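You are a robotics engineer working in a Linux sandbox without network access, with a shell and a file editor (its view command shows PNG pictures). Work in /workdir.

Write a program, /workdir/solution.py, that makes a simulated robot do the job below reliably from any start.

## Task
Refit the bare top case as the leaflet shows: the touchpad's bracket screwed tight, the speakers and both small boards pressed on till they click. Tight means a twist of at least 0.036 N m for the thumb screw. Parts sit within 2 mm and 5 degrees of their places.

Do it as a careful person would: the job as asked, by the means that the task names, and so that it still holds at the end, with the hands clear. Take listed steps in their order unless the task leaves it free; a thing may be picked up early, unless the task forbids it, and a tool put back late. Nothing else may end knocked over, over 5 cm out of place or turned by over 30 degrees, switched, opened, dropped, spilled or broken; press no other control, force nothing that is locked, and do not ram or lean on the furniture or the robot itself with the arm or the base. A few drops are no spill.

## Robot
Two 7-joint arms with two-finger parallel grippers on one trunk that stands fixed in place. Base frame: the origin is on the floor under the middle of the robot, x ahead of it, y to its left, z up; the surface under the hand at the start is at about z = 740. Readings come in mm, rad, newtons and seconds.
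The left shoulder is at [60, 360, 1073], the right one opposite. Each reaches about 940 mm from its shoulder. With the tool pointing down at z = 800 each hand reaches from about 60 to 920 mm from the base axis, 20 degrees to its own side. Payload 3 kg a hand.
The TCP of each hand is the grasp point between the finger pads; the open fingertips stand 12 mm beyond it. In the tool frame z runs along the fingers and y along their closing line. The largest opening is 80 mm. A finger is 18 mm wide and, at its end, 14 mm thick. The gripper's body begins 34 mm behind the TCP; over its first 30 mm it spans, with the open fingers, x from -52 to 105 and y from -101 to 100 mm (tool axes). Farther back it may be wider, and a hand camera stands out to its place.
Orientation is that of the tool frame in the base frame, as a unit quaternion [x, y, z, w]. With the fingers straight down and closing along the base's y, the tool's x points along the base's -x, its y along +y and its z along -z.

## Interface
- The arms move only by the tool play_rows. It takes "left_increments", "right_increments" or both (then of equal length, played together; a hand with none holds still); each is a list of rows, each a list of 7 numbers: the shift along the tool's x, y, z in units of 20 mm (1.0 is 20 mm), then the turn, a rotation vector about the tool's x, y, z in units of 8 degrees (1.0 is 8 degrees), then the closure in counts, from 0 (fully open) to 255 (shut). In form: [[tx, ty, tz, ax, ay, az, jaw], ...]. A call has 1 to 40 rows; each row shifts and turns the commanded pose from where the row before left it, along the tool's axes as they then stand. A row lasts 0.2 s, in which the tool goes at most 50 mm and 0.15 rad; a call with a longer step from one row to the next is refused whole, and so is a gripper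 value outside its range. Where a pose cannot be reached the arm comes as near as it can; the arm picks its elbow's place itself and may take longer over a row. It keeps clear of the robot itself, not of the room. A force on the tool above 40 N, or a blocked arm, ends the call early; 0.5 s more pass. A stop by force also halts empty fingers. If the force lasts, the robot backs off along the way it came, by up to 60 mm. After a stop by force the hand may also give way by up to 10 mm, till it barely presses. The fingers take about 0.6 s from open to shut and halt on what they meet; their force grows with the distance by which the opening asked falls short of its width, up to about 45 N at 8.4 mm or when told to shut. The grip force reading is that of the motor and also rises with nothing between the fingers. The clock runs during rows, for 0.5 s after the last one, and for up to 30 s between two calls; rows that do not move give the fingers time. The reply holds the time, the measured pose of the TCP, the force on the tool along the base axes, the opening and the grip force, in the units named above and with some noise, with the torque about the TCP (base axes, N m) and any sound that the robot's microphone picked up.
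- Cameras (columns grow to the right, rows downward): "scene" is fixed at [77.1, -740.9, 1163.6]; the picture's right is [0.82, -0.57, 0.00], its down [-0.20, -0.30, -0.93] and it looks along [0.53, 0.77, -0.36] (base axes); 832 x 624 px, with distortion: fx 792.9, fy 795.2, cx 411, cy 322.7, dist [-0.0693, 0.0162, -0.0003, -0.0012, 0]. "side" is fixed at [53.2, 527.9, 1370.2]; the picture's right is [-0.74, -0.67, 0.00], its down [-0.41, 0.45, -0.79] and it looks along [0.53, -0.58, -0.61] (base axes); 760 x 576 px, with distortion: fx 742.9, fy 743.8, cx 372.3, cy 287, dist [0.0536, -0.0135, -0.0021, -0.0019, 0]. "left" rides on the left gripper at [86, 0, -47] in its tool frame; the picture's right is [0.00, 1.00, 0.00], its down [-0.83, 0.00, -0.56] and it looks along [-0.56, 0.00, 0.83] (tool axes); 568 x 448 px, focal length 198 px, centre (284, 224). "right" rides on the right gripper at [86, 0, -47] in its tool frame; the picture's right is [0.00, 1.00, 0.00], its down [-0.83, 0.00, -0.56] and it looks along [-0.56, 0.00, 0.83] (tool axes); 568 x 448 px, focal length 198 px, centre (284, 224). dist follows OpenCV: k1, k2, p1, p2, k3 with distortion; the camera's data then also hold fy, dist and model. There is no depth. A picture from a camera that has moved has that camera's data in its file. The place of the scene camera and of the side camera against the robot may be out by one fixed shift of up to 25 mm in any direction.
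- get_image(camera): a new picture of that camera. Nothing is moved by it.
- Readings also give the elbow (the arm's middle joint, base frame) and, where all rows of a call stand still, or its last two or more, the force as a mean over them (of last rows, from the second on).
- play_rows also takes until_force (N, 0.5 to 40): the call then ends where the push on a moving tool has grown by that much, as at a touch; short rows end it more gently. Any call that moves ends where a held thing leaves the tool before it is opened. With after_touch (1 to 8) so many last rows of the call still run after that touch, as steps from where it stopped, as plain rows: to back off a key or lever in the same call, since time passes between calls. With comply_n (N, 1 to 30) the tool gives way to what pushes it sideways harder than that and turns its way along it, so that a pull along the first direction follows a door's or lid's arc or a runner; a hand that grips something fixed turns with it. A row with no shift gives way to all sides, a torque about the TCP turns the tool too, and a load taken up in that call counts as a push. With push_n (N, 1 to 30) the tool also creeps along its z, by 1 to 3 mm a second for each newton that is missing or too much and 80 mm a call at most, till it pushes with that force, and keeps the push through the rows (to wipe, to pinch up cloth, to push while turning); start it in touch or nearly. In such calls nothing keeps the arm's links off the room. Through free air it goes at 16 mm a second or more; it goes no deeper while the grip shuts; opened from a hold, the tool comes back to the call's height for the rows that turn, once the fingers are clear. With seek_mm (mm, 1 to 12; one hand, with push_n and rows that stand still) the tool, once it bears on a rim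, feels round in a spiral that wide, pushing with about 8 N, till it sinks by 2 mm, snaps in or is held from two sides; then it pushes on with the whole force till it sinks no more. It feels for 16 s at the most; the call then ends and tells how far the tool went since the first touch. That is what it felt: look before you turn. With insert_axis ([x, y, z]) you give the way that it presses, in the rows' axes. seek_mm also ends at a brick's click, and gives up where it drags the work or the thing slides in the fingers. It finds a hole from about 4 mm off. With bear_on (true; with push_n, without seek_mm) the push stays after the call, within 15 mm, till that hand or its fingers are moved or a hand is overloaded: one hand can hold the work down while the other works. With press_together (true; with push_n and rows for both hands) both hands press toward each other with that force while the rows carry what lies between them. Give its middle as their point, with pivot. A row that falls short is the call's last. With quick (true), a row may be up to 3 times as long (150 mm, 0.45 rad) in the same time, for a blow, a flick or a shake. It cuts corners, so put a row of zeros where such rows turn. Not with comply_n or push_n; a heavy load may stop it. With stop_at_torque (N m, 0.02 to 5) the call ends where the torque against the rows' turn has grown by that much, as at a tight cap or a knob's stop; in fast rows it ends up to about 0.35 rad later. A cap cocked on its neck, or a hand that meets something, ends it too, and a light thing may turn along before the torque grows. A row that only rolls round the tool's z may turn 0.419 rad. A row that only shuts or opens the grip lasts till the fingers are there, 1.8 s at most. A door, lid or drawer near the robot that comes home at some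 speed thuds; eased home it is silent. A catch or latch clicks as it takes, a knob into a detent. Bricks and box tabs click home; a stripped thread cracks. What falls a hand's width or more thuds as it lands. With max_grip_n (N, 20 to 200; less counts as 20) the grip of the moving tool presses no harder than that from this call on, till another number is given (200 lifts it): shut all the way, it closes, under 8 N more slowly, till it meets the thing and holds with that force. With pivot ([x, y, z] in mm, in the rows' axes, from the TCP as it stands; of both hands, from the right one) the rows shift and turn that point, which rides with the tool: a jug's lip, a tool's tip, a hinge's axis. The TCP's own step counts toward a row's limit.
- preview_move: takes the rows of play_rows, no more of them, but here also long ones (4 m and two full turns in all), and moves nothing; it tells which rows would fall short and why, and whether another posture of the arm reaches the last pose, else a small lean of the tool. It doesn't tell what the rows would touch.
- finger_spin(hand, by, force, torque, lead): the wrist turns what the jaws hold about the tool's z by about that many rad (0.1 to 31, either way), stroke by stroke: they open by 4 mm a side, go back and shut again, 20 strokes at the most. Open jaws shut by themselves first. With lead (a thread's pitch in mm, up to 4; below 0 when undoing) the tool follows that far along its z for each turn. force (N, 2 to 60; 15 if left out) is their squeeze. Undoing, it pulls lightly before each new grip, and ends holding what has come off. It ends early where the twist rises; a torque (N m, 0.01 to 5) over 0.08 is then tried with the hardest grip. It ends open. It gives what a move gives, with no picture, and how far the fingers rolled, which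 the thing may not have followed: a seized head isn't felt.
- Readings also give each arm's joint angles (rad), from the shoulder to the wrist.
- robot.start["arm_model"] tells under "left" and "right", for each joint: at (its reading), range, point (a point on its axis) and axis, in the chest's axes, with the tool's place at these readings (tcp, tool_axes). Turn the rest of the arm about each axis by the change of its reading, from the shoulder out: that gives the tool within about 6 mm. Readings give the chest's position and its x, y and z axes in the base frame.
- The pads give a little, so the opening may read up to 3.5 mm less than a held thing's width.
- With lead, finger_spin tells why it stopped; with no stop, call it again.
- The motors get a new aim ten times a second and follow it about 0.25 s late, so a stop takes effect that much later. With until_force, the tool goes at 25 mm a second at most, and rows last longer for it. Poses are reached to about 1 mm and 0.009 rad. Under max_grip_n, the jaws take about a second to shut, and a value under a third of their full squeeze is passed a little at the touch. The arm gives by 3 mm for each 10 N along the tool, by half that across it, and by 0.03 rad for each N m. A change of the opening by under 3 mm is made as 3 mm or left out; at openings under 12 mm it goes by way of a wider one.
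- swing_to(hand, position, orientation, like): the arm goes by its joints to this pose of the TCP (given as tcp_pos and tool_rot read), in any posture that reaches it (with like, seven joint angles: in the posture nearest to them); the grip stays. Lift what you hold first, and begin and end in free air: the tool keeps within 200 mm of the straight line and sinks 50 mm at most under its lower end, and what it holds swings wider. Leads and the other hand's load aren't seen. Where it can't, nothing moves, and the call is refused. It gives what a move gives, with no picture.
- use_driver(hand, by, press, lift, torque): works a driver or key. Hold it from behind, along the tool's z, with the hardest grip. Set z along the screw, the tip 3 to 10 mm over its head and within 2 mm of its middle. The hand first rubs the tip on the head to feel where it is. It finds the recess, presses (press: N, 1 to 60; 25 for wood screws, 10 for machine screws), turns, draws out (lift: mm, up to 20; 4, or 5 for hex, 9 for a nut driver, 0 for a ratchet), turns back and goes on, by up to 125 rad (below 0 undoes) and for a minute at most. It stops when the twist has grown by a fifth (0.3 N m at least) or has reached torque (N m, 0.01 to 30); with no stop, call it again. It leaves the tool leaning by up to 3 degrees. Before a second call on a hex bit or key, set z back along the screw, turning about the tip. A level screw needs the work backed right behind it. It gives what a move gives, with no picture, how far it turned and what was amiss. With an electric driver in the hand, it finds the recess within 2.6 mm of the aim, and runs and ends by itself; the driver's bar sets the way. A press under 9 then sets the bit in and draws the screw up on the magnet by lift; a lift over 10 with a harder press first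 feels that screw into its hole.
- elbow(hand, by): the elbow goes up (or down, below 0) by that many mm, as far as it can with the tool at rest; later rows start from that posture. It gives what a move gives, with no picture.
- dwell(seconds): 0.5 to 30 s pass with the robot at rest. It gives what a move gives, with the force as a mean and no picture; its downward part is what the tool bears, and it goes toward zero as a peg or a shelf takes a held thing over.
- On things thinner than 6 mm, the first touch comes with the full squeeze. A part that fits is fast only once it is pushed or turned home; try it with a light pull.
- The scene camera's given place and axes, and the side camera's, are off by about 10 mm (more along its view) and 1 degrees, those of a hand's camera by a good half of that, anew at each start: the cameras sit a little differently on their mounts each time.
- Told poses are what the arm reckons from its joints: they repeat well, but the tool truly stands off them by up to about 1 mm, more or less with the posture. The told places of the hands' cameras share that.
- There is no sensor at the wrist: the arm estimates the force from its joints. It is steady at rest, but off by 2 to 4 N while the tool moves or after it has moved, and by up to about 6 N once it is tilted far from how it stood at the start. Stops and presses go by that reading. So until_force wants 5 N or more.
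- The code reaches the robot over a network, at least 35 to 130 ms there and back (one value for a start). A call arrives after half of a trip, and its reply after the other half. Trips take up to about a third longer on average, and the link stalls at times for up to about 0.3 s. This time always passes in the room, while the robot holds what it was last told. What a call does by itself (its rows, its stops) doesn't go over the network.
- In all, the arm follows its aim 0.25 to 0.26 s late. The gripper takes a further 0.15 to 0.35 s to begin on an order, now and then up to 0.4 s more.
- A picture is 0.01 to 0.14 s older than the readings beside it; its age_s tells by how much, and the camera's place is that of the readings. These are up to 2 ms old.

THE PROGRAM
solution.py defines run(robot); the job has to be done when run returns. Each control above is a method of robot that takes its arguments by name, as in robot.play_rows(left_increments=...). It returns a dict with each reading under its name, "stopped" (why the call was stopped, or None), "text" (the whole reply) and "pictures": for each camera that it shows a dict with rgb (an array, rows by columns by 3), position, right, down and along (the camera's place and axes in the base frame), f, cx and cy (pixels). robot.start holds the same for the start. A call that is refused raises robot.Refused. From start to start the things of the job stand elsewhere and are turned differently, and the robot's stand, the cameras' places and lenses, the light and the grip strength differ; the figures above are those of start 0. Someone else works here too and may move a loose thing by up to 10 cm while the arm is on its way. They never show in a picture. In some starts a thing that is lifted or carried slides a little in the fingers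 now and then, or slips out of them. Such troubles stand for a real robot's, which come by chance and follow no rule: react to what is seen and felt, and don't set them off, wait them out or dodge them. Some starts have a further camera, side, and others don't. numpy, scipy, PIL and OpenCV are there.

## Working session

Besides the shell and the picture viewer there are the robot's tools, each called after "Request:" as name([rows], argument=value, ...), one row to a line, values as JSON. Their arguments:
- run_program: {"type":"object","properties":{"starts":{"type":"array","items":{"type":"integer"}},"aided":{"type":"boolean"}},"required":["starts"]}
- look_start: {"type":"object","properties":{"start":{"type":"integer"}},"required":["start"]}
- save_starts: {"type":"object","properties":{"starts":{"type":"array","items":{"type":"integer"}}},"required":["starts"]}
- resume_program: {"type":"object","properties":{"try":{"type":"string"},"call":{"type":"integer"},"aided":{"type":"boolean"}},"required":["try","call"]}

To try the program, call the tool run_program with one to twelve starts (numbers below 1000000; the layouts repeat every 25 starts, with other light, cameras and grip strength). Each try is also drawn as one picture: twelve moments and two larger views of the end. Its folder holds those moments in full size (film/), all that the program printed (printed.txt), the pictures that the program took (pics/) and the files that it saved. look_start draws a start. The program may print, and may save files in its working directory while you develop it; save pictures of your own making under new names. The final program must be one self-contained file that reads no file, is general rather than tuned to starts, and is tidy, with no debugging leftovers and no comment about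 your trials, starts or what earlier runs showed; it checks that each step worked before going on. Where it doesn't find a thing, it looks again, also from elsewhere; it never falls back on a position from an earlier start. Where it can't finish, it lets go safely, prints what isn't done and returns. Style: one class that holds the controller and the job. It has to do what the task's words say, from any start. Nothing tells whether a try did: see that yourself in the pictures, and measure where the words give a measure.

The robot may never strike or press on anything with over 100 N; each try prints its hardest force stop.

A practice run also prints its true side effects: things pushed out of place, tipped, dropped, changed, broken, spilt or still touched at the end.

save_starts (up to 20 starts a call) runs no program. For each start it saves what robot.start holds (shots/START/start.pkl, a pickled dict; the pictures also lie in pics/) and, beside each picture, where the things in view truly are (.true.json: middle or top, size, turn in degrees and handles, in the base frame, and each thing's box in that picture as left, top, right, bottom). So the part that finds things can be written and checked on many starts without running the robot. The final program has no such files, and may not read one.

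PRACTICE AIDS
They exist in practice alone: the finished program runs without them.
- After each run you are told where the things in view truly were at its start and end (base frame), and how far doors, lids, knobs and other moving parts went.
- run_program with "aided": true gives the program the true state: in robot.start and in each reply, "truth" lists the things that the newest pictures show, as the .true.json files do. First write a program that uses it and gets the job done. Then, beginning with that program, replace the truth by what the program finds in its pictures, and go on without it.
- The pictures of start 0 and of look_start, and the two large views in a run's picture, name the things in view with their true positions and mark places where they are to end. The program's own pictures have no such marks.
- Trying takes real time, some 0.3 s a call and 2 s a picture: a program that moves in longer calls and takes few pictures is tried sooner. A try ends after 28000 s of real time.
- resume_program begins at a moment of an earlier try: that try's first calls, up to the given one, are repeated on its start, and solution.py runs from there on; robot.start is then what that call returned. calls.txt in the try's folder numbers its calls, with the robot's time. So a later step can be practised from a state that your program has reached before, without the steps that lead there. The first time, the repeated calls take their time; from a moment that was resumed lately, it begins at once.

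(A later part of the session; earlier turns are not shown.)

```bash
cd /workdir; ls; ls dev runs; cat dev/e4.py
```

```text
dev
lst.py
pics
runs
shots
solution.py
start0
dev:
ba.pkl
ba.py
base.py
e1.py
e2.py
e3.py
e4.py
geo.py
mont.py
rect.py
show.py
show2.py

runs:
002_start1
004_start25
005_start25
006_start25
007_start1
007_start10
007_start11
007_start15
007_start18
007_start21
007_start4
007_start8
import math, pickle, time
import numpy as np, cv2
from scipy.spatial.transform import Rotation
SIDE={'left':1,'right':-1}
CAM=np.array([86.,0,-47])
def turn(*v): return Rotation.from_rotvec(np.radians(v)).as_matrix()
def frame(p,R=np.eye(3)):
    T=np.eye(4); T[:3,:3]=R; T[:3,3]=p; return T
DOWN=np.diag([-1.,1,-1])
def tool(yaw,lean=0): return turn(0,0,yaw)@turn(0,lean,0)@DOWN
def split(h,T):
    q=Rotation.from_matrix(T[:3,:3]@DOWN).as_quat()
    yaw=math.degrees(2*math.atan2(q[2],q[3]))
    mid=math.degrees(math.atan2(T[1,3]-360*SIDE[h],T[0,3]-60))-45*SIDE[h]
    yaw=mid+(yaw-mid+180)%360-180
    return yaw,Rotation.from_matrix(turn(0,0,-yaw)@T[:3,:3]@DOWN).as_rotvec(degrees=True),yaw-mid
def stretch(h,T):
    d=T[:3,3]-207*T[:3,2]-[60,360*SIDE[h],1073]; a=d@T[:3,2]
    return math.hypot(a,np.linalg.norm(d-a*T[:3,2])-88)
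class B:
    def __init__(s,robot):
        s.r=robot; s.last=robot.start; s.cmd={h:s.told(h) for h in SIDE}; s.jaw={h:0 for h in SIDE}; s.log=[]
    def told(s,h): return frame(s.last[h+'_tcp_pos'],Rotation.from_quat(s.last[h+'_tool_rot']).as_matrix())
    def need(s,h,A,B):
        ya,ta,_=split(h,A); yb,tb,_=split(h,B)
        return max(np.linalg.norm(B[:3,3]-A[:3,3])/45,math.hypot(yb-ya,np.linalg.norm(tb-ta))/7.8)
    def path(s,h,A,B,us):
        ya,ta,_=split(h,A); yb,tb,_=split(h,B)
        return [frame(A[:3,3]+u*(B[:3,3]-A[:3,3]),turn(0,0,ya+u*(yb-ya))@turn(*(ta+u*(tb-ta)))@DOWN) for u in us]
    def go(s,**goal):
        n=max(1,math.ceil(max(s.need(h,s.cmd[h],T) for h,T in goal.items())+0.3))
        us=[*(np.arange(1,n+1)/(n+0.3)),1]; rows={}
        for h,T in goal.items():
            A=s.cmd[h]; rows[h]=[]
            for Q in s.path(h,A,T,us):
                D=np.linalg.inv(A)@Q; A=Q
                rows[h].append([*map(float,D[:3,3]/20),*map(float,Rotation.from_matrix(D[:3,:3]).as_rotvec(degrees=True)/8),s.jaw[h]])
            s.cmd[h]=T
        for i in range(0,len(us),40):
            s.last=s.r.play_rows(**{h+'_increments':r[i:i+40] for h,r in rows.items()})
        for h,T in goal.items():
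            M=s.told(h); e=M[:3,3]-T[:3,3]; er=Rotation.from_matrix(M[:3,:3]@T[:3,:3].T).as_rotvec(degrees=True)
            print(h,np.round(T[:3,3]),'rel yaw',round(split(h,T)[2]),'stretch',round(stretch(h,T)),'err',np.round(e,1),np.round(er,1),s.last[h+'_joint angles'],s.last['t'],s.last['stopped'])
            if s.last['stopped'] or np.linalg.norm(e)>3: s.cmd[h]=M
    def pic(s,h,name):
        r=s.r.get_image(camera=h); p=r['pictures'][h]
        pickle.dump({'pictures':{h:p},'told':s.told(h),'joints':s.last[h+'_joint angles'],'width':s.last[h+'_grip_width'],'truth':r.get('truth')},open(name+'.pkl','wb'))
def run(robot):
    b=B(robot); tr=robot.start['truth']
    board=[t for t in tr if t['name']=='steel bracket'][0]['centre']; C=np.array([board[0]+45,board[1]-250,752.])
    def cam(p,yaw,lean):
        R=tool(yaw,lean); return frame(C+p-R@CAM,R)
    park={h:frame([400,430*SIDE[h],980],tool(-20*SIDE[h])) for h in SIDE}
    b.go(left=cam([-110,290,220],0,15),right=cam([-110,-290,220],0,15)); b.pic('left','S_left'); b.pic('right','S_right')
    for h,o in(('right','left'),('left','right')):
        sd=SIDE[h]
        b.go(**{h:cam([-130,20*sd,200],0,15),o:park[o]}); b.pic(h,f'K0_{h}')
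        for i,yaw in enumerate((0,-60*sd,-120*sd)):
            b.go(**{h:frame(C+[-50,0,75],tool(yaw,0))}); b.pic(h,f'K{i+1}_{h}')
        b.go(**{h:frame(C+[-50,50*sd,50],tool(-90*sd,-15))}); b.pic(h,f'K4_{h}')
        k=0
        for t in tr:
            if t['name'] not in('thumb screw','touchpad'): continue
            k+=1; p=np.array(t['centre'])
            if (p[1]>C[1]+30)!=(h=='left') and t['name']!='touchpad': continue
            if t['name']=='touchpad' and h!='left': continue
            yaw=math.degrees(math.atan2(p[1]-360*sd,p[0]-60))
            far=p[0]>C[0]+40 or math.hypot(p[1]-360*sd,p[0]-60)>690
            z=60 if t['name']=='touchpad' else 40
            R=tool(yaw+(-70*sd if far else 0),0)
            for j,(d,R) in enumerate(((60 if not far else 40,R),(0,R))):
                T=frame(p+[0,0,z]-d*R[:,0],R)
                while stretch(h,T)>708: T[:2,3]-=5*np.array([math.cos(math.radians(yaw)),math.sin(math.radians(yaw))])
                if j==0 and np.linalg.norm(T[:3,3]-b.cmd[h][:3,3])>150: U=T.copy(); U[2,3]+=40; b.go(**{h:U})
                b.go(**{h:T}); b.pic(h,f'O{k}_{j}')
        U=b.cmd[h].copy(); U[2,3]+=60; b.go(**{h:U})
```

```bash
cd /workdir; cat dev/geo.py; cat dev/ba.py; cat dev/mont.py; cat lst.py; python3 lst.py
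```

```text
import pickle,cv2,numpy as np
from scipy.spatial.transform import Rotation as Rot
from scipy.optimize import least_squares
from scipy.ndimage import map_coordinates
class V:
    def __init__(s,f,h=None):
        d=pickle.load(open(f,'rb')); s.h=h or list(d['pictures'])[0]; p=d['pictures'][s.h]; s.name=f.split('/')[-1][:-4]
        s.rgb=p['rgb']; s.img=p['rgb'].astype(np.float32)
        R=np.c_[p['right'],p['down'],p['along']]; u,_,vt=np.linalg.svd(R); s.R0=u@vt; s.p0=np.array(p['position'],float)
        s.f=p['f']; s.c=np.array([p['cx']-.5,p['cy']-.5]); s.set(np.zeros(6))
    def set(s,m,own=None):
        s.R=s.R0@Rot.from_rotvec(np.radians(m[3:6])).as_matrix(); s.p=s.p0+s.R0@m[:3]
        if own is not None:
            s.p=s.p+own[:3]; s.R=Rot.from_rotvec(np.radians(own[3:])).as_matrix()@s.R
    def proj(s,X):
        d=(X-s.p)@s.R; return s.c+s.f*d[...,:2]/d[...,2:]
    def samp(s,uv):
        uv=uv.astype(np.float32); sh=uv.shape[:-1]; uv=uv.reshape(sh[0],-1,2)
        return cv2.remap(s.img,uv[...,0],uv[...,1],cv2.INTER_CUBIC).reshape(*sh,3)
    def ortho(s,x0,x1,y0,y1,z,k):
        xs=np.arange(x1,x0,-1/k); ys=np.arange(y1,y0,-1/k)
        X=np.stack(np.broadcast_arrays(xs[:,None],ys[None,:],z),-1)
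        return s.samp(s.proj(X))
    def ray(s,uv):
        d=np.r_[(np.array(uv)-s.c)/s.f,1]; return s.R@d
def seg(a,b,step=2,trim=1.5):
    a=np.array(a,float);b=np.array(b,float);L=np.linalg.norm(b-a);t=(b-a)/L
    return a,b,t
def segs(lst):
    P=[];T=[]
    for a,b,n in lst:
        a=np.array(a,float);b=np.array(b,float);L=np.linalg.norm(b-a);t=(b-a)/L
        u=(np.arange(n)+1)/(n+1); P.append(a+u[:,None]*(b-a)); T.append(np.tile(t,(n,1)))
    return np.vstack(P),np.vstack(T)
def rect(x0,x1,y0,y1,z,nx,ny):
    return segs([((x0,y0,z),(x1,y0,z),nx),((x1,y0,z),(x1,y1,z),ny),((x1,y1,z),(x0,y1,z),nx),((x0,y1,z),(x0,y0,z),ny)])
def circ(x,y,z,r,n):
    a=np.arange(n)*2*np.pi/n
    return np.c_[x+r*np.cos(a),y+r*np.sin(a),z+0*a],np.c_[-np.sin(a),np.cos(a),0*a]
def cat(*l): return np.vstack([a[0] for a in l]),np.vstack([a[1] for a in l])
def find(v,P,T,rng,pol=None,mn=4):
    u=v.proj(P); t=v.proj(P+0.1*T)-u; t/=np.linalg.norm(t,axis=1)[:,None]; n=np.c_[t[:,1],-t[:,0]]
    s=np.arange(-rng-1,rng+1.01,0.25)
    pr=v.samp(u[:,None]+s[None,:,None]*n[:,None])
    g=(pr[:,4:]-pr[:,:-4]); s=s[2:-2]
    m=np.linalg.norm(g,axis=2)/1.73
    if pol is not None: m=np.where((pol[:,None]*g.sum(2)>=0),m,0)
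    w=m*np.exp(-0.5*(s/rng)**2); w[:,:2]=0; w[:,-2:]=0
    pk=(m>=np.roll(m,1,1))&(m>=np.roll(m,-1,1)); w*=pk
    k=w.argmax(1).clip(2,len(s)-3); i=np.arange(len(k)); a,b,c=m[i,k-2],m[i,k],m[i,k+2]
    off=s[k]+0.5*np.clip(0.5*(a-c)/np.minimum(a-2*b+c,-1e-3),-1,1)
    z=((P-v.p)@v.R)[:,2]
    ok=(w[i,k]>0)&(b>mn)&(u[:,0]>8)&(u[:,0]<560)&(u[:,1]>8)&(u[:,1]<375)&(z>20)
    ok&=~((u[:,1]>275)&(np.abs(u[:,0]-284)>60))
    return u+off[:,None]*n,n,ok,b
def draw(v,P,s=4,box=None,col=(0,255,255),im=None):
    if im is None: im=cv2.resize(v.rgb[:,:,::-1],None,fx=s,fy=s,interpolation=cv2.INTER_CUBIC)
    for q in v.proj(P):
        if np.abs(q).max()<2000: cv2.circle(im,(int(round((q[0]+.5)*s-.5)),int(round((q[1]+.5)*s-.5))),1,col,-1)
    return im
def crop(v,im,P,s,m=15):
    u=v.proj(P); a=np.clip((u.min(0)-m),0,[567,447])*s; b=np.clip((u.max(0)+m),0,[567,447])*s
    return im[int(a[1]):int(b[1]),int(a[0]):int(b[0])][::-1,::-1].copy()
def tile(ims,out,W=1990):
    rows=[];cur=[];w=0
    for i in ims:
        if i.size==0: continue
        i=i[:,:W]
        if w+i.shape[1]>W: rows.append(cur);cur=[];w=0
        cur.append(i);w+=i.shape[1]
    rows.append(cur); R=[]
    for r in rows:
        H=max(i.shape[0] for i in r); x=np.hstack([cv2.copyMakeBorder(i,0,H-i.shape[0],0,0,0) for i in r]); R.append(cv2.copyMakeBorder(x,0,2,0,W-x.shape[1],0))
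    cv2.imwrite(out,np.vstack(R))
from geo import *
np.set_printoptions(suppress=True,linewidth=200)
vs=[V(f'/workdir/runs/005_start25/C{i}.pkl') for i in range(16)]+[V(f'/workdir/runs/004_start25/P{i}.pkl') for i in range(5)]
vs+=[V(f'/workdir/runs/004_start25/Q{i}.pkl') for i in (0,1,2,5)]+[V(f'/workdir/runs/005_start25/E{i}.pkl') for i in (1,2,3,4,5,6)]
g0=dict(dx0=-7.5,dx1=80.5,dy=131,dz=0.3,lx0=-0.8,lx1=34.8,ly=68,ly1=65.5,lz=0.5,sx0=60.7,sx1=73.7,sy0=34,sy1=52.5,wx0=-72,wx1=-27.2,wy=41.3,bx0=-67.5,bx1=-31.5,by=54.5,bz=2.6,br=3.5,
        gx=4.1,gdx=6.5,gy=61.5,gdy=7.6,gs=-1.9,gr=1.4,ox=93.5,oy=143.5,oz=7)
names=list(g0)
def model(g):
    L=[rect(g['dx0'],g['dx1'],-g['dy'],g['dy'],g['dz'],30,60),rect(g['lx0'],g['lx1'],-g['ly'],g['ly1'],g['lz'],15,40),rect(g['sx0'],g['sx1'],g['sy0'],g['sy1'],g['lz'],5,6),rect(g['wx0'],g['wx1'],-g['wy'],g['wy'],0,15,25)]
    L+=[circ(x,y,g['bz'],g['br'],16) for x in(g['bx0'],g['bx1']) for y in(-g['by'],g['by'])]
    L+=[circ(g['gx']+i*g['gdx'],g['gy']-j*g['gdy']+(i%2)*g['gs'],g['lz'],g['gr'],4) for i in range(5) for j in range(17)]
    L+=[rect(-g['ox'],g['ox'],-g['oy'],g['oy'],g['oz'],30,50)]
    pol=np.concatenate([np.full(len(l[0]),p) for l,p in zip(L,[-1,1,1,-1,0,0,0,0]+[-1]*85+[1])])
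    grp=np.concatenate([np.full(len(l[0]),p) for l,p in zip(L,[0,1,2,3,4,4,4,4]+[5]*85+[6])])
    return *cat(*L),pol,grp
C=np.array([575,-30,752.])
def unpack(x):
    return {'right':x[:6],'left':x[6:12]},x[12:15],dict(zip(names,x[16:16+len(names)])),x[15],x[16+len(names):].reshape(-1,6)
FW=100
x=np.r_[-1.5,1.5,-3.4,0,.58,-.7,-1.9,1.55,-10.2,.2,-.3,.1,0,0,0,198.5,list(g0.values()),np.zeros(6*len(vs))]
def apply(x):
    m,c,g,f,own=unpack(x)
    for v,o in zip(vs,own): v.set(m[v.h],o); v.f=f
    P,T,pol,grp=model(g); return P+C+c,T,pol,grp
if __name__=='__main__':
  for it,(rng,ng,own) in enumerate([(3,0,0),(3,1,0),(2,1,1),(1.5,1,1),(1.5,1,1),(1.2,1,1)]):
    P,T,pol,grp=apply(x); obs=[]
    for v in vs:
        q,n,ok,b=find(v,P,T,rng,pol)
        if it<1: ok&=grp<4
        # window rim and boss rim: only where they are true top edges
        out=np.c_[T[:,1],-T[:,0],0*T[:,0]]; face=((v.p-P)*out).sum(1)
        ok&=~((grp==3)&(face<0))&~(((grp==4)|(grp==6))&(face>0))
        obs.append((q[ok],n[ok],ok))
    free=np.r_[np.arange(15),np.arange(15,16+len(names)) if ng else [],np.arange(16+len(names),len(x)) if own else []].astype(int)
    def res(y):
        xx=x.copy(); xx[free]=y; P=apply(xx)[0]; m,c,g,f,o=unpack(xx)
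        return np.concatenate([((v.proj(P[ok])-q)*n).sum(1) for v,(q,n,ok) in zip(vs,obs)]),np.r_[(o/[.3,.3,.3,.03,.03,.03]).ravel()*1.0,xx[:12]*0.01,(f-198.5)*FW]
    for k in range(3):
        y=x[free]; r,pr=res(y); J=[]
        for i in range(len(y)):
            d=y.copy(); d[i]+=1e-3; r2,p2=res(d); J.append(np.r_[r2-r,p2-pr]/1e-3)
        J=np.array(J).T; sc=max(0.25,rng/5); w=np.r_[1/(1+(r/sc)**2),np.ones(len(pr))]
        x[free]-=np.linalg.solve(J.T@(J*w[:,None])+1e-6*np.eye(len(y)),J.T@(w*np.r_[r,pr]))
    print(it,len(r),np.median(np.abs(r)),np.round(x[:16],2))
  m,c,g,f,own=unpack(x); print({k:round(float(v),2) for k,v in g.items()})
  for v,o in zip(vs,own): print(v.name,np.round(o,2))
  pickle.dump(x,open('ba.pkl','wb'))

  P,T,pol,grp=apply(x); U=[];Rr=[];N=[]
  for v,(q,n,ok) in zip(vs,obs):
      U.append(q-v.c);N.append(n);Rr.append(((v.proj(P[ok])-q)*n).sum(1))
  U=np.vstack(U);N=np.vstack(N);Rr=np.concatenate(Rr); rad=np.linalg.norm(U,axis=1); cs=(U*N).sum(1)/rad
  for a in range(0,300,25):
      k=(rad>a)&(rad<=a+25)&(np.abs(cs)>.7)
      if k.sum(): print(a,k.sum(),np.round(np.median(Rr[k]*np.sign(cs[k])),3),np.round(np.median(np.abs(Rr[k])),3))
import cv2,numpy as np,sys
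def mont(files,out,cols=2,s=1.75,crop=None,flip=True):
    ims=[]
    for f in files:
        im=cv2.imread(f)
        if flip and im.shape[:2]==(448,568): im=im[::-1,::-1]
        if crop: im=im[crop[1]:crop[3],crop[0]:crop[2]]
        im=cv2.resize(im,None,fx=s,fy=s,interpolation=cv2.INTER_CUBIC)
        cv2.putText(im,f.split('/')[-1],(5,18),0,0.6,(0,255,255),1)
        ims.append(im)
    H=max(i.shape[0] for i in ims);W=max(i.shape[1] for i in ims)
    ims=[cv2.copyMakeBorder(i,0,H-i.shape[0],0,W-i.shape[1],0) for i in ims]
    while len(ims)%cols: ims.append(ims[0]*0)
    cv2.imwrite(out,np.vstack([np.hstack(ims[i:i+cols]) for i in range(0,len(ims),cols)]))
import json,glob,sys,pickle
for s in range(27):
    th={}
    fs=sorted(glob.glob(f'shots/{s}/pics/*.true.json'))
    t=json.load(open(fs[0]))['things']
    d=pickle.load(open(f'shots/{s}/start.pkl','rb'))
    print('==',s,list(d['pictures']),d['left_tcp_pos'],d['right_tcp_pos'])
    print('   '+'; '.join(f"{x['name'][:9]} {[int(v) for v in x['centre']]} y{x.get('yaw',0):.0f} t{x.get('tilt')}" for x in t if not x['name'].startswith('data')))
== 0 ['scene', 'right', 'left', 'side'] [518.8, 106.1, 1060.4] [560.0, -375.1, 988.6]
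   touchpad [607, 178, 762] y90 t20; steel bra [530, 220, 760] y-93 t0; keyboard  [470, -305, 760] y-88 t0; thumb scr [517, -58, 754] y4 t0; thumb scr [434, -350, 754] y-64 t0; thumb scr [535, -16, 754] y-160 t0; thumb scr [555, -67, 758] y69 t0; speaker [440, 170, 761] y-82 t0; speaker [440, 270, 761] y-96 t0; power but [565, -245, 761] y-90 t0; port boar [565, -335, 760] y-90 t0; bare top  [575, -30, 754] y-90 t0; blue job  [540, -30, 766] y-90 t0
== 1 ['scene', 'right', 'left', 'side'] [508.8, 112.7, 1052.7] [422.7, -345.6, 1052.9]
   touchpad [719, -48, 761] y51 t0; steel bra [630, 220, 760] y-93 t0; keyboard  [570, -305, 760] y-88 t0; thumb scr [610, 3, 753] y179 t90; thumb scr [611, -62, 754] y34 t0; thumb scr [656, -189, 754] y-43 t0; thumb scr [756, -396, 754] y71 t0; speaker [540, 170, 761] y-82 t0; speaker [540, 270, 761] y-96 t0; power but [665, -245, 761] y-90 t0; port boar [665, -335, 760] y-90 t0; blue job  [640, -30, 766] y-90 t0; bare top  [675, -30, 754] y-90 t0
== 2 ['scene', 'right', 'left', 'side'] [634.9, 238.2, 1036.1] [556.7, -352.6, 1089.4]
   touchpad [799, -2, 762] y-92 t4; steel bra [680, 270, 760] y-93 t0; keyboard  [620, -255, 760] y-88 t0; thumb scr [530, 3, 754] y130 t0; thumb scr [584, -101, 754] y145 t0; thumb scr [686, -160, 754] y48 t0; thumb scr [781, -341, 754] y78 t0; speaker [590, 220, 761] y-82 t0; speaker [590, 320, 761] y-96 t0; power but [715, -195, 760] y-90 t0; port boar [715, -285, 760] y-90 t0; blue job  [690, 20, 766] y-90 t0; bare top  [725, 20, 754] y-90 t0; test driv [815, 510, 794] y-90 t0
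== 3 ['scene', 'right', 'left', 'side'] [405.6, 61.2, 1052.2] [569.8, -293.4, 1014.0]
   touchpad [700, 194, 760] y36 t7; steel bra [580, 270, 760] y-93 t0; keyboard  [520, -255, 760] y-88 t0; thumb scr [746, -308, 754] y-145 t0; thumb scr [714, -331, 754] y-128 t0; thumb scr [457, -92, 754] y86 t0; thumb scr [653, -326, 754] y-4 t0; speaker [490, 220, 761] y-82 t0; speaker [490, 320, 761] y-96 t0; power but [615, -195, 761] y-90 t0; port boar [615, -285, 760] y-90 t0; blue job  [590, 20, 766] y-90 t0; bare top  [625, 20, 754] y-90 t0
== 4 ['scene', 'right', 'left', 'side'] [576.6, 174.8, 1035.1] [548.9, -297.1, 1056.8]
   touchpad [811, 261, 760] y-72 t7; steel bra [730, 220, 760] y-93 t0; keyboard  [670, -305, 760] y-88 t0; thumb scr [815, -284, 754] y150 t0; thumb scr [585, -76, 754] y-3 t0; thumb scr [874, -428, 745] y-173 t90; thumb scr [815, -332, 754] y-115 t0; speaker [640, 170, 761] y-82 t0; speaker [640, 270, 761] y-96 t0; power but [765, -245, 761] y-90 t0; port boar [765, -335, 760] y-90 t0; blue job  [740, -30, 766] y-90 t0; bare top  [775, -30, 754] y-90 t0
== 5 ['scene', 'right', 'left', 'side'] [505.2, 223.6, 1066.5] [571.7, -339.1, 1034.7]
   touchpad [734, 275, 758] y-83 t3; steel bra [630, 220, 760] y-93 t0; keyboard  [570, -305, 760] y-88 t0; thumb scr [660, 22, 758] y22 t0; thumb scr [528, -43, 754] y-158 t0; thumb scr [517, -90, 754] y-162 t0; thumb scr [651, -43, 758] y-104 t0; speaker [540, 170, 761] y-82 t0; speaker [540, 270, 761] y-96 t0; power but [665, -245, 760] y-90 t0; port boar [665, -335, 760] y-90 t0; blue job  [640, -30, 766] y-90 t0; bare top  [675, -30, 754] y-90 t0; test driv [765, 460, 794] y-90 t0
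== 6 ['scene', 'right', 'left', 'side'] [516.9, 239.0, 1000.3] [584.2, -275.4, 1048.7]
   touchpad [747, 311, 762] y-168 t9; steel bra [630, 320, 760] y-93 t0; keyboard  [570, -205, 760] y-88 t0; thumb scr [605, -38, 758] y68 t0; thumb scr [450, -89, 746] y-114 t0; thumb scr [778, -297, 754] y-37 t0; thumb scr [702, -218, 754] y-80 t0; speaker [540, 270, 761] y-82 t0; speaker [540, 370, 761] y-96 t0; power but [665, -145, 760] y-90 t0; port boar [665, -235, 760] y-90 t0; blue job  [640, 70, 766] y-90 t0; bare top  [675, 70, 754] y-90 t0
== 7 ['scene', 'right', 'left', 'side'] [443.5, 260.5, 988.7] [597.4, -202.9, 1012.5]
   touchpad [700, 338, 762] y-52 t9; steel bra [580, 370, 760] y-93 t0; keyboard  [520, -155, 760] y-88 t0; thumb scr [469, 11, 754] y-62 t0; thumb scr [422, -148, 754] y21 t0; thumb scr [555, 5, 758] y-40 t0; thumb scr [738, -173, 754] y30 t0; speaker [490, 320, 761] y-82 t0; speaker [490, 420, 761] y-96 t0; power but [615, -95, 760] y-90 t0; port boar [615, -185, 760] y-90 t0; blue job  [590, 120, 766] y-90 t0; bare top  [625, 120, 754] y-90 t0
== 8 ['scene', 'right', 'left', 'side'] [561.9, 162.0, 986.7] [448.6, -272.4, 1077.0]
   touchpad [715, 205, 760] y64 t5; steel bra [580, 270, 760] y-93 t0; keyboard  [520, -255, 760] y-88 t0; thumb scr [620, 133, 759] y73 t0; thumb scr [510, 47, 754] y-15 t180; thumb scr [432, -284, 754] y41 t0; thumb scr [565, -381, 745] y0 t90; speaker [490, 220, 761] y-82 t0; speaker [490, 320, 761] y-96 t0; power but [615, -195, 760] y-90 t0; port boar [615, -285, 760] y-90 t0; blue job  [590, 20, 766] y-90 t0; bare top  [625, 20, 754] y-90 t0; test driv [715, 510, 794] y-90 t0; top case  [901, -59, 873] y-92 t0
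== 9 ['scene', 'right', 'left', 'side'] [501.8, 162.6, 1010.0] [519.2, -195.6, 1090.4]
   touchpad [729, 229, 761] y-143 t8; steel bra [630, 320, 760] y-93 t0; keyboard  [570, -205, 760] y-88 t0; thumb scr [636, -1, 758] y-10 t0; thumb scr [538, -278, 754] y-97 t0; thumb scr [795, -249, 754] y-44 t0; thumb scr [819, -214, 746] y-109 t0; speaker [540, 270, 761] y-82 t0; speaker [540, 370, 761] y-96 t0; power but [665, -145, 760] y-90 t0; port boar [665, -235, 760] y-90 t0; blue job  [640, 70, 766] y-90 t0; bare top  [675, 70, 754] y-90 t0
== 10 ['scene', 'right', 'left', 'side'] [667.8, 185.8, 1013.7] [595.4, -276.5, 985.3]
   touchpad [695, -5, 762] y62 t4; steel bra [630, 320, 760] y-93 t0; keyboard  [570, -205, 760] y-88 t0; thumb scr [821, -167, 745] y70 t90; thumb scr [458, -159, 745] y86 t90; thumb scr [838, -240, 745] y-89 t90; thumb scr [523, -207, 754] y35 t0; speaker [540, 270, 761] y-82 t0; speaker [540, 370, 761] y-96 t0; power but [665, -145, 760] y-90 t0; port boar [665, -235, 760] y-90 t0; bare top  [675, 70, 754] y-90 t0; blue job  [640, 70, 766] y-90 t0; top case  [970, 178, 873] y-82 t0
== 11 ['scene', 'right', 'left', 'side'] [406.9, 57.4, 1060.1] [451.7, -399.4, 1037.5]
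   touchpad [799, -62, 757] y100 t6; steel bra [630, 170, 760] y-93 t0; keyboard  [570, -355, 760] y-88 t0; thumb scr [780, -328, 754] y-144 t0; thumb scr [627, -265, 754] y-13 t0; thumb scr [678, -194, 759] y-110 t180; thumb scr [646, -479, 746] y-20 t0; speaker [540, 120, 761] y-82 t0; speaker [540, 220, 761] y-96 t0; power but [665, -295, 761] y-90 t0; port boar [665, -385, 760] y-90 t0; blue job  [640, -80, 766] y-90 t0; bare top  [675, -80, 754] y-90 t0
== 12 ['scene', 'right', 'left', 'side'] [407.3, 53.2, 1074.0] [585.1, -318.7, 990.0]
   touchpad [788, 155, 756] y107 t2; steel bra [630, 220, 760] y-93 t0; keyboard  [570, -305, 760] y-88 t0; thumb scr [593, -143, 758] y-4 t0; thumb scr [786, -211, 754] y151 t0; thumb scr [682, -23, 759] y-168 t0; thumb scr [626, -395, 754] y177 t0; speaker [540, 170, 761] y-82 t0; speaker [540, 270, 761] y-96 t0; power but [665, -245, 760] y-90 t0; port boar [665, -335, 760] y-90 t0; blue job  [640, -30, 766] y-90 t0; bare top  [675, -30, 754] y-90 t0; top case  [965, -138, 873] y-82 t0
== 13 ['scene', 'right', 'left', 'side'] [661.1, 118.1, 988.3] [531.7, -430.9, 1045.0]
   touchpad [740, 189, 755] y-64 t0; steel bra [580, 220, 760] y-93 t0; keyboard  [520, -305, 760] y-88 t0; thumb scr [473, -127, 754] y141 t0; thumb scr [651, -416, 754] y-167 t0; thumb scr [480, -95, 754] y-169 t0; thumb scr [460, -344, 754] y-25 t0; speaker [490, 170, 761] y-82 t0; speaker [490, 270, 761] y-96 t0; power but [615, -245, 760] y-90 t0; port boar [615, -335, 760] y-90 t0; bare top  [625, -30, 754] y-90 t0; blue job  [590, -30, 766] y-90 t0; top case  [914, -47, 873] y-94 t0; test driv [715, 460, 794] y-90 t0
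== 14 ['scene', 'right', 'left', 'side'] [497.6, 290.7, 1028.5] [536.5, -180.3, 998.1]
   touchpad [747, 400, 759] y-31 t11; steel bra [630, 370, 760] y-93 t0; keyboard  [570, -155, 760] y-88 t0; thumb scr [664, -1, 758] y-83 t0; thumb scr [617, -220, 754] y9 t0; thumb scr [668, 51, 759] y-63 t0; thumb scr [824, -100, 746] y53 t0; speaker [540, 320, 761] y-82 t0; speaker [540, 420, 761] y-96 t0; power but [665, -95, 760] y-90 t0; port boar [665, -185, 760] y-90 t0; blue job  [640, 120, 766] y-90 t0; bare top  [675, 120, 754] y-90 t0
== 15 ['scene', 'right', 'left', 'side'] [522.3, 316.1, 1091.0] [609.1, -138.0, 1049.6]
   touchpad [767, 241, 763] y-86 t0; steel bra [680, 370, 760] y-93 t0; keyboard  [620, -155, 760] y-88 t0; thumb scr [624, -261, 754] y140 t0; thumb scr [623, 119, 753] y-84 t90; thumb scr [650, -221, 754] y12 t0; thumb scr [553, -52, 754] y5 t0; speaker [590, 320, 761] y-82 t0; speaker [590, 420, 761] y-96 t0; power but [715, -94, 761] y-90 t0; port boar [715, -185, 760] y-90 t0; blue job  [690, 120, 766] y-90 t0; bare top  [725, 120, 754] y-90 t0
== 16 ['scene', 'right', 'left', 'side'] [535.3, 301.9, 1050.1] [517.0, -124.3, 1074.9]
   touchpad [834, 375, 757] y-143 t3; steel bra [730, 320, 760] y-93 t0; keyboard  [670, -205, 760] y-88 t0; thumb scr [920, -223, 746] y45 t0; thumb scr [600, -61, 754] y-118 t0; thumb scr [861, -104, 754] y111 t0; thumb scr [643, 7, 754] y-117 t0; speaker [640, 270, 761] y-82 t0; speaker [640, 370, 761] y-96 t0; power but [765, -145, 760] y-90 t0; port boar [765, -235, 760] y-90 t0; blue job  [740, 70, 766] y-90 t0
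== 17 ['scene', 'right', 'left', 'side'] [581.1, 171.0, 1014.9] [554.9, -228.3, 1043.2]
   touchpad [744, 142, 759] y-4 t11; steel bra [580, 370, 760] y-93 t0; keyboard  [520, -155, 760] y-88 t0; thumb scr [657, -277, 746] y75 t0; thumb scr [744, -264, 754] y63 t0; thumb scr [565, 7, 758] y98 t0; thumb scr [474, -183, 754] y20 t0; speaker [490, 320, 761] y-82 t0; speaker [490, 420, 761] y-96 t0; power but [615, -95, 760] y-90 t0; port boar [615, -185, 760] y-90 t0; bare top  [625, 120, 754] y-90 t0; blue job  [590, 120, 766] y-90 t0; top case  [938, 141, 873] y-82 t0
== 18 ['scene', 'right', 'left', 'side'] [562.0, 153.2, 1075.2] [458.3, -239.7, 1053.5]
   touchpad [688, 306, 755] y-1 t0; steel bra [580, 270, 760] y-93 t0; keyboard  [520, -255, 760] y-88 t0; thumb scr [493, -8, 754] y-151 t0; thumb scr [580, -368, 754] y99 t0; thumb scr [767, -244, 744] y92 t45; thumb scr [549, -95, 757] y59 t90; speaker [490, 220, 761] y-82 t0; speaker [490, 320, 761] y-96 t0; power but [615, -195, 761] y-90 t0; port boar [615, -285, 760] y-90 t0; blue job  [590, 20, 766] y-90 t0; bare top  [625, 20, 754] y-90 t0; top case  [930, 105, 873] y-100 t0
== 19 ['scene', 'right', 'left', 'side'] [568.2, 295.8, 1039.7] [610.2, -127.5, 1010.0]
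   touchpad [836, 413, 757] y-167 t6; steel bra [730, 370, 760] y-93 t0; keyboard  [670, -155, 760] y-88 t0; thumb scr [634, 54, 754] y120 t0; thumb scr [660, 68, 754] y-176 t0; thumb scr [813, -257, 754] y-84 t0; thumb scr [880, -125, 754] y122 t0; speaker [640, 320, 761] y-82 t0; speaker [640, 420, 761] y-96 t0; power but [765, -95, 760] y-90 t0; port boar [765, -185, 760] y-90 t0; blue job  [740, 120, 766] y-90 t0; bare top  [775, 120, 754] y-90 t0
== 20 ['scene', 'right', 'left', 'side'] [595.4, 332.0, 987.0] [655.4, -230.6, 1023.1]
   touchpad [793, 254, 761] y-17 t6; steel bra [680, 320, 760] y-93 t0; keyboard  [620, -205, 760] y-88 t0; thumb scr [546, -170, 754] y-150 t0; thumb scr [565, 55, 754] y-75 t0; thumb scr [749, -166, 754] y95 t0; thumb scr [802, -89, 754] y-44 t0; speaker [590, 270, 761] y-82 t0; speaker [590, 370, 761] y-96 t0; power but [715, -145, 760] y-90 t0; port boar [715, -235, 760] y-90 t0; blue job  [690, 70, 766] y-90 t0; test driv [815, 560, 794] y-90 t0; bare top  [725, 70, 754] y-90 t0
== 21 ['scene', 'right', 'left', 'side'] [522.1, 103.9, 1070.4] [459.8, -394.7, 1020.6]
   touchpad [691, -23, 762] y-138 t2; steel bra [580, 220, 760] y-93 t0; keyboard  [520, -305, 760] y-88 t0; thumb scr [393, -185, 746] y-147 t180; thumb scr [425, -324, 754] y33 t0; thumb scr [682, -228, 754] y106 t0; thumb scr [635, -380, 754] y122 t0; speaker [490, 170, 761] y-82 t0; speaker [490, 270, 761] y-96 t0; power but [615, -245, 760] y-90 t0; port boar [615, -335, 760] y-90 t0; blue job  [590, -30, 766] y-90 t0; bare top  [625, -30, 754] y-90 t0; top case  [899, 96, 873] y-93 t0
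== 22 ['scene', 'right', 'left', 'side'] [496.6, 162.8, 1023.0] [616.1, -242.2, 1074.2]
   touchpad [826, 38, 762] y-140 t11; steel bra [680, 270, 760] y-93 t0; keyboard  [620, -255, 760] y-88 t0; thumb scr [581, -128, 754] y66 t0; thumb scr [579, -15, 754] y19 t0; thumb scr [548, -323, 754] y-73 t0; thumb scr [692, -147, 754] y44 t180; speaker [590, 220, 761] y-82 t0; speaker [590, 320, 761] y-96 t0; power but [715, -195, 761] y-90 t0; port boar [715, -285, 760] y-90 t0; blue job  [690, 20, 766] y-90 t0; bare top  [725, 20, 754] y-90 t0
== 23 ['scene', 'right', 'left', 'side'] [496.1, 154.8, 1029.7] [599.2, -340.5, 1044.9]
   touchpad [743, 166, 756] y97 t2; steel bra [580, 220, 760] y-93 t0; keyboard  [520, -305, 760] y-88 t0; thumb scr [565, -126, 758] y-132 t0; thumb scr [454, -221, 754] y-95 t0; thumb scr [635, -417, 754] y-171 t0; thumb scr [604, -108, 758] y-139 t0; speaker [490, 170, 761] y-82 t0; speaker [490, 270, 761] y-96 t0; power but [615, -245, 761] y-90 t0; port boar [615, -335, 760] y-90 t0; blue job  [590, -30, 766] y-90 t0; bare top  [625, -30, 754] y-90 t0; test driv [715, 460, 794] y-90 t0
== 24 ['scene', 'right', 'left', 'side'] [515.7, 78.2, 1005.8] [450.2, -465.9, 1022.6]
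   touchpad [650, -91, 762] y123 t3; steel bra [530, 170, 760] y-93 t0; keyboard  [470, -355, 760] y-88 t0; thumb scr [537, -111, 754] y114 t0; thumb scr [537, -243, 754] y-125 t0; thumb scr [485, -130, 758] y111 t0; thumb scr [404, -362, 754] y111 t0; speaker [440, 120, 761] y-82 t0; speaker [440, 220, 761] y-96 t0; power but [565, -295, 760] y-90 t0; port boar [565, -385, 760] y-90 t0; blue job  [540, -80, 766] y-90 t0; bare top  [575, -80, 754] y-90 t0; test driv [665, 410, 794] y-90 t0
== 25 ['scene', 'right', 'left', 'side'] [654.2, 143.8, 1047.2] [558.9, -335.1, 997.4]
   touchpad [607, 178, 762] y90 t20; steel bra [530, 220, 760] y-93 t0; keyboard  [470, -305, 760] y-88 t0; thumb scr [517, -58, 754] y4 t0; thumb scr [434, -350, 754] y-64 t0; thumb scr [535, -16, 754] y-160 t0; thumb scr [555, -67, 758] y69 t0; speaker [440, 170, 761] y-82 t0; speaker [440, 270, 761] y-96 t0; power but [565, -245, 761] y-90 t0; port boar [565, -335, 760] y-90 t0; bare top  [575, -30, 754] y-90 t0; top case  [882, -28, 873] y-89 t0; blue job  [540, -30, 766] y-90 t0
== 26 ['scene', 'right', 'left', 'side'] [478.7, 79.7, 1028.0] [494.2, -339.6, 1021.8]
   touchpad [719, -48, 761] y51 t0; steel bra [630, 220, 760] y-93 t0; keyboard  [570, -305, 760] y-88 t0; thumb scr [610, 3, 753] y179 t90; thumb scr [611, -62, 754] y34 t0; thumb scr [656, -189, 754] y-43 t0; thumb scr [756, -396, 754] y71 t0; speaker [540, 170, 761] y-82 t0; speaker [540, 270, 761] y-96 t0; power but [665, -245, 761] y-90 t0; port boar [665, -335, 760] y-90 t0; blue job  [640, -30, 766] y-90 t0; bare top  [675, -30, 754] y-90 t0
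```

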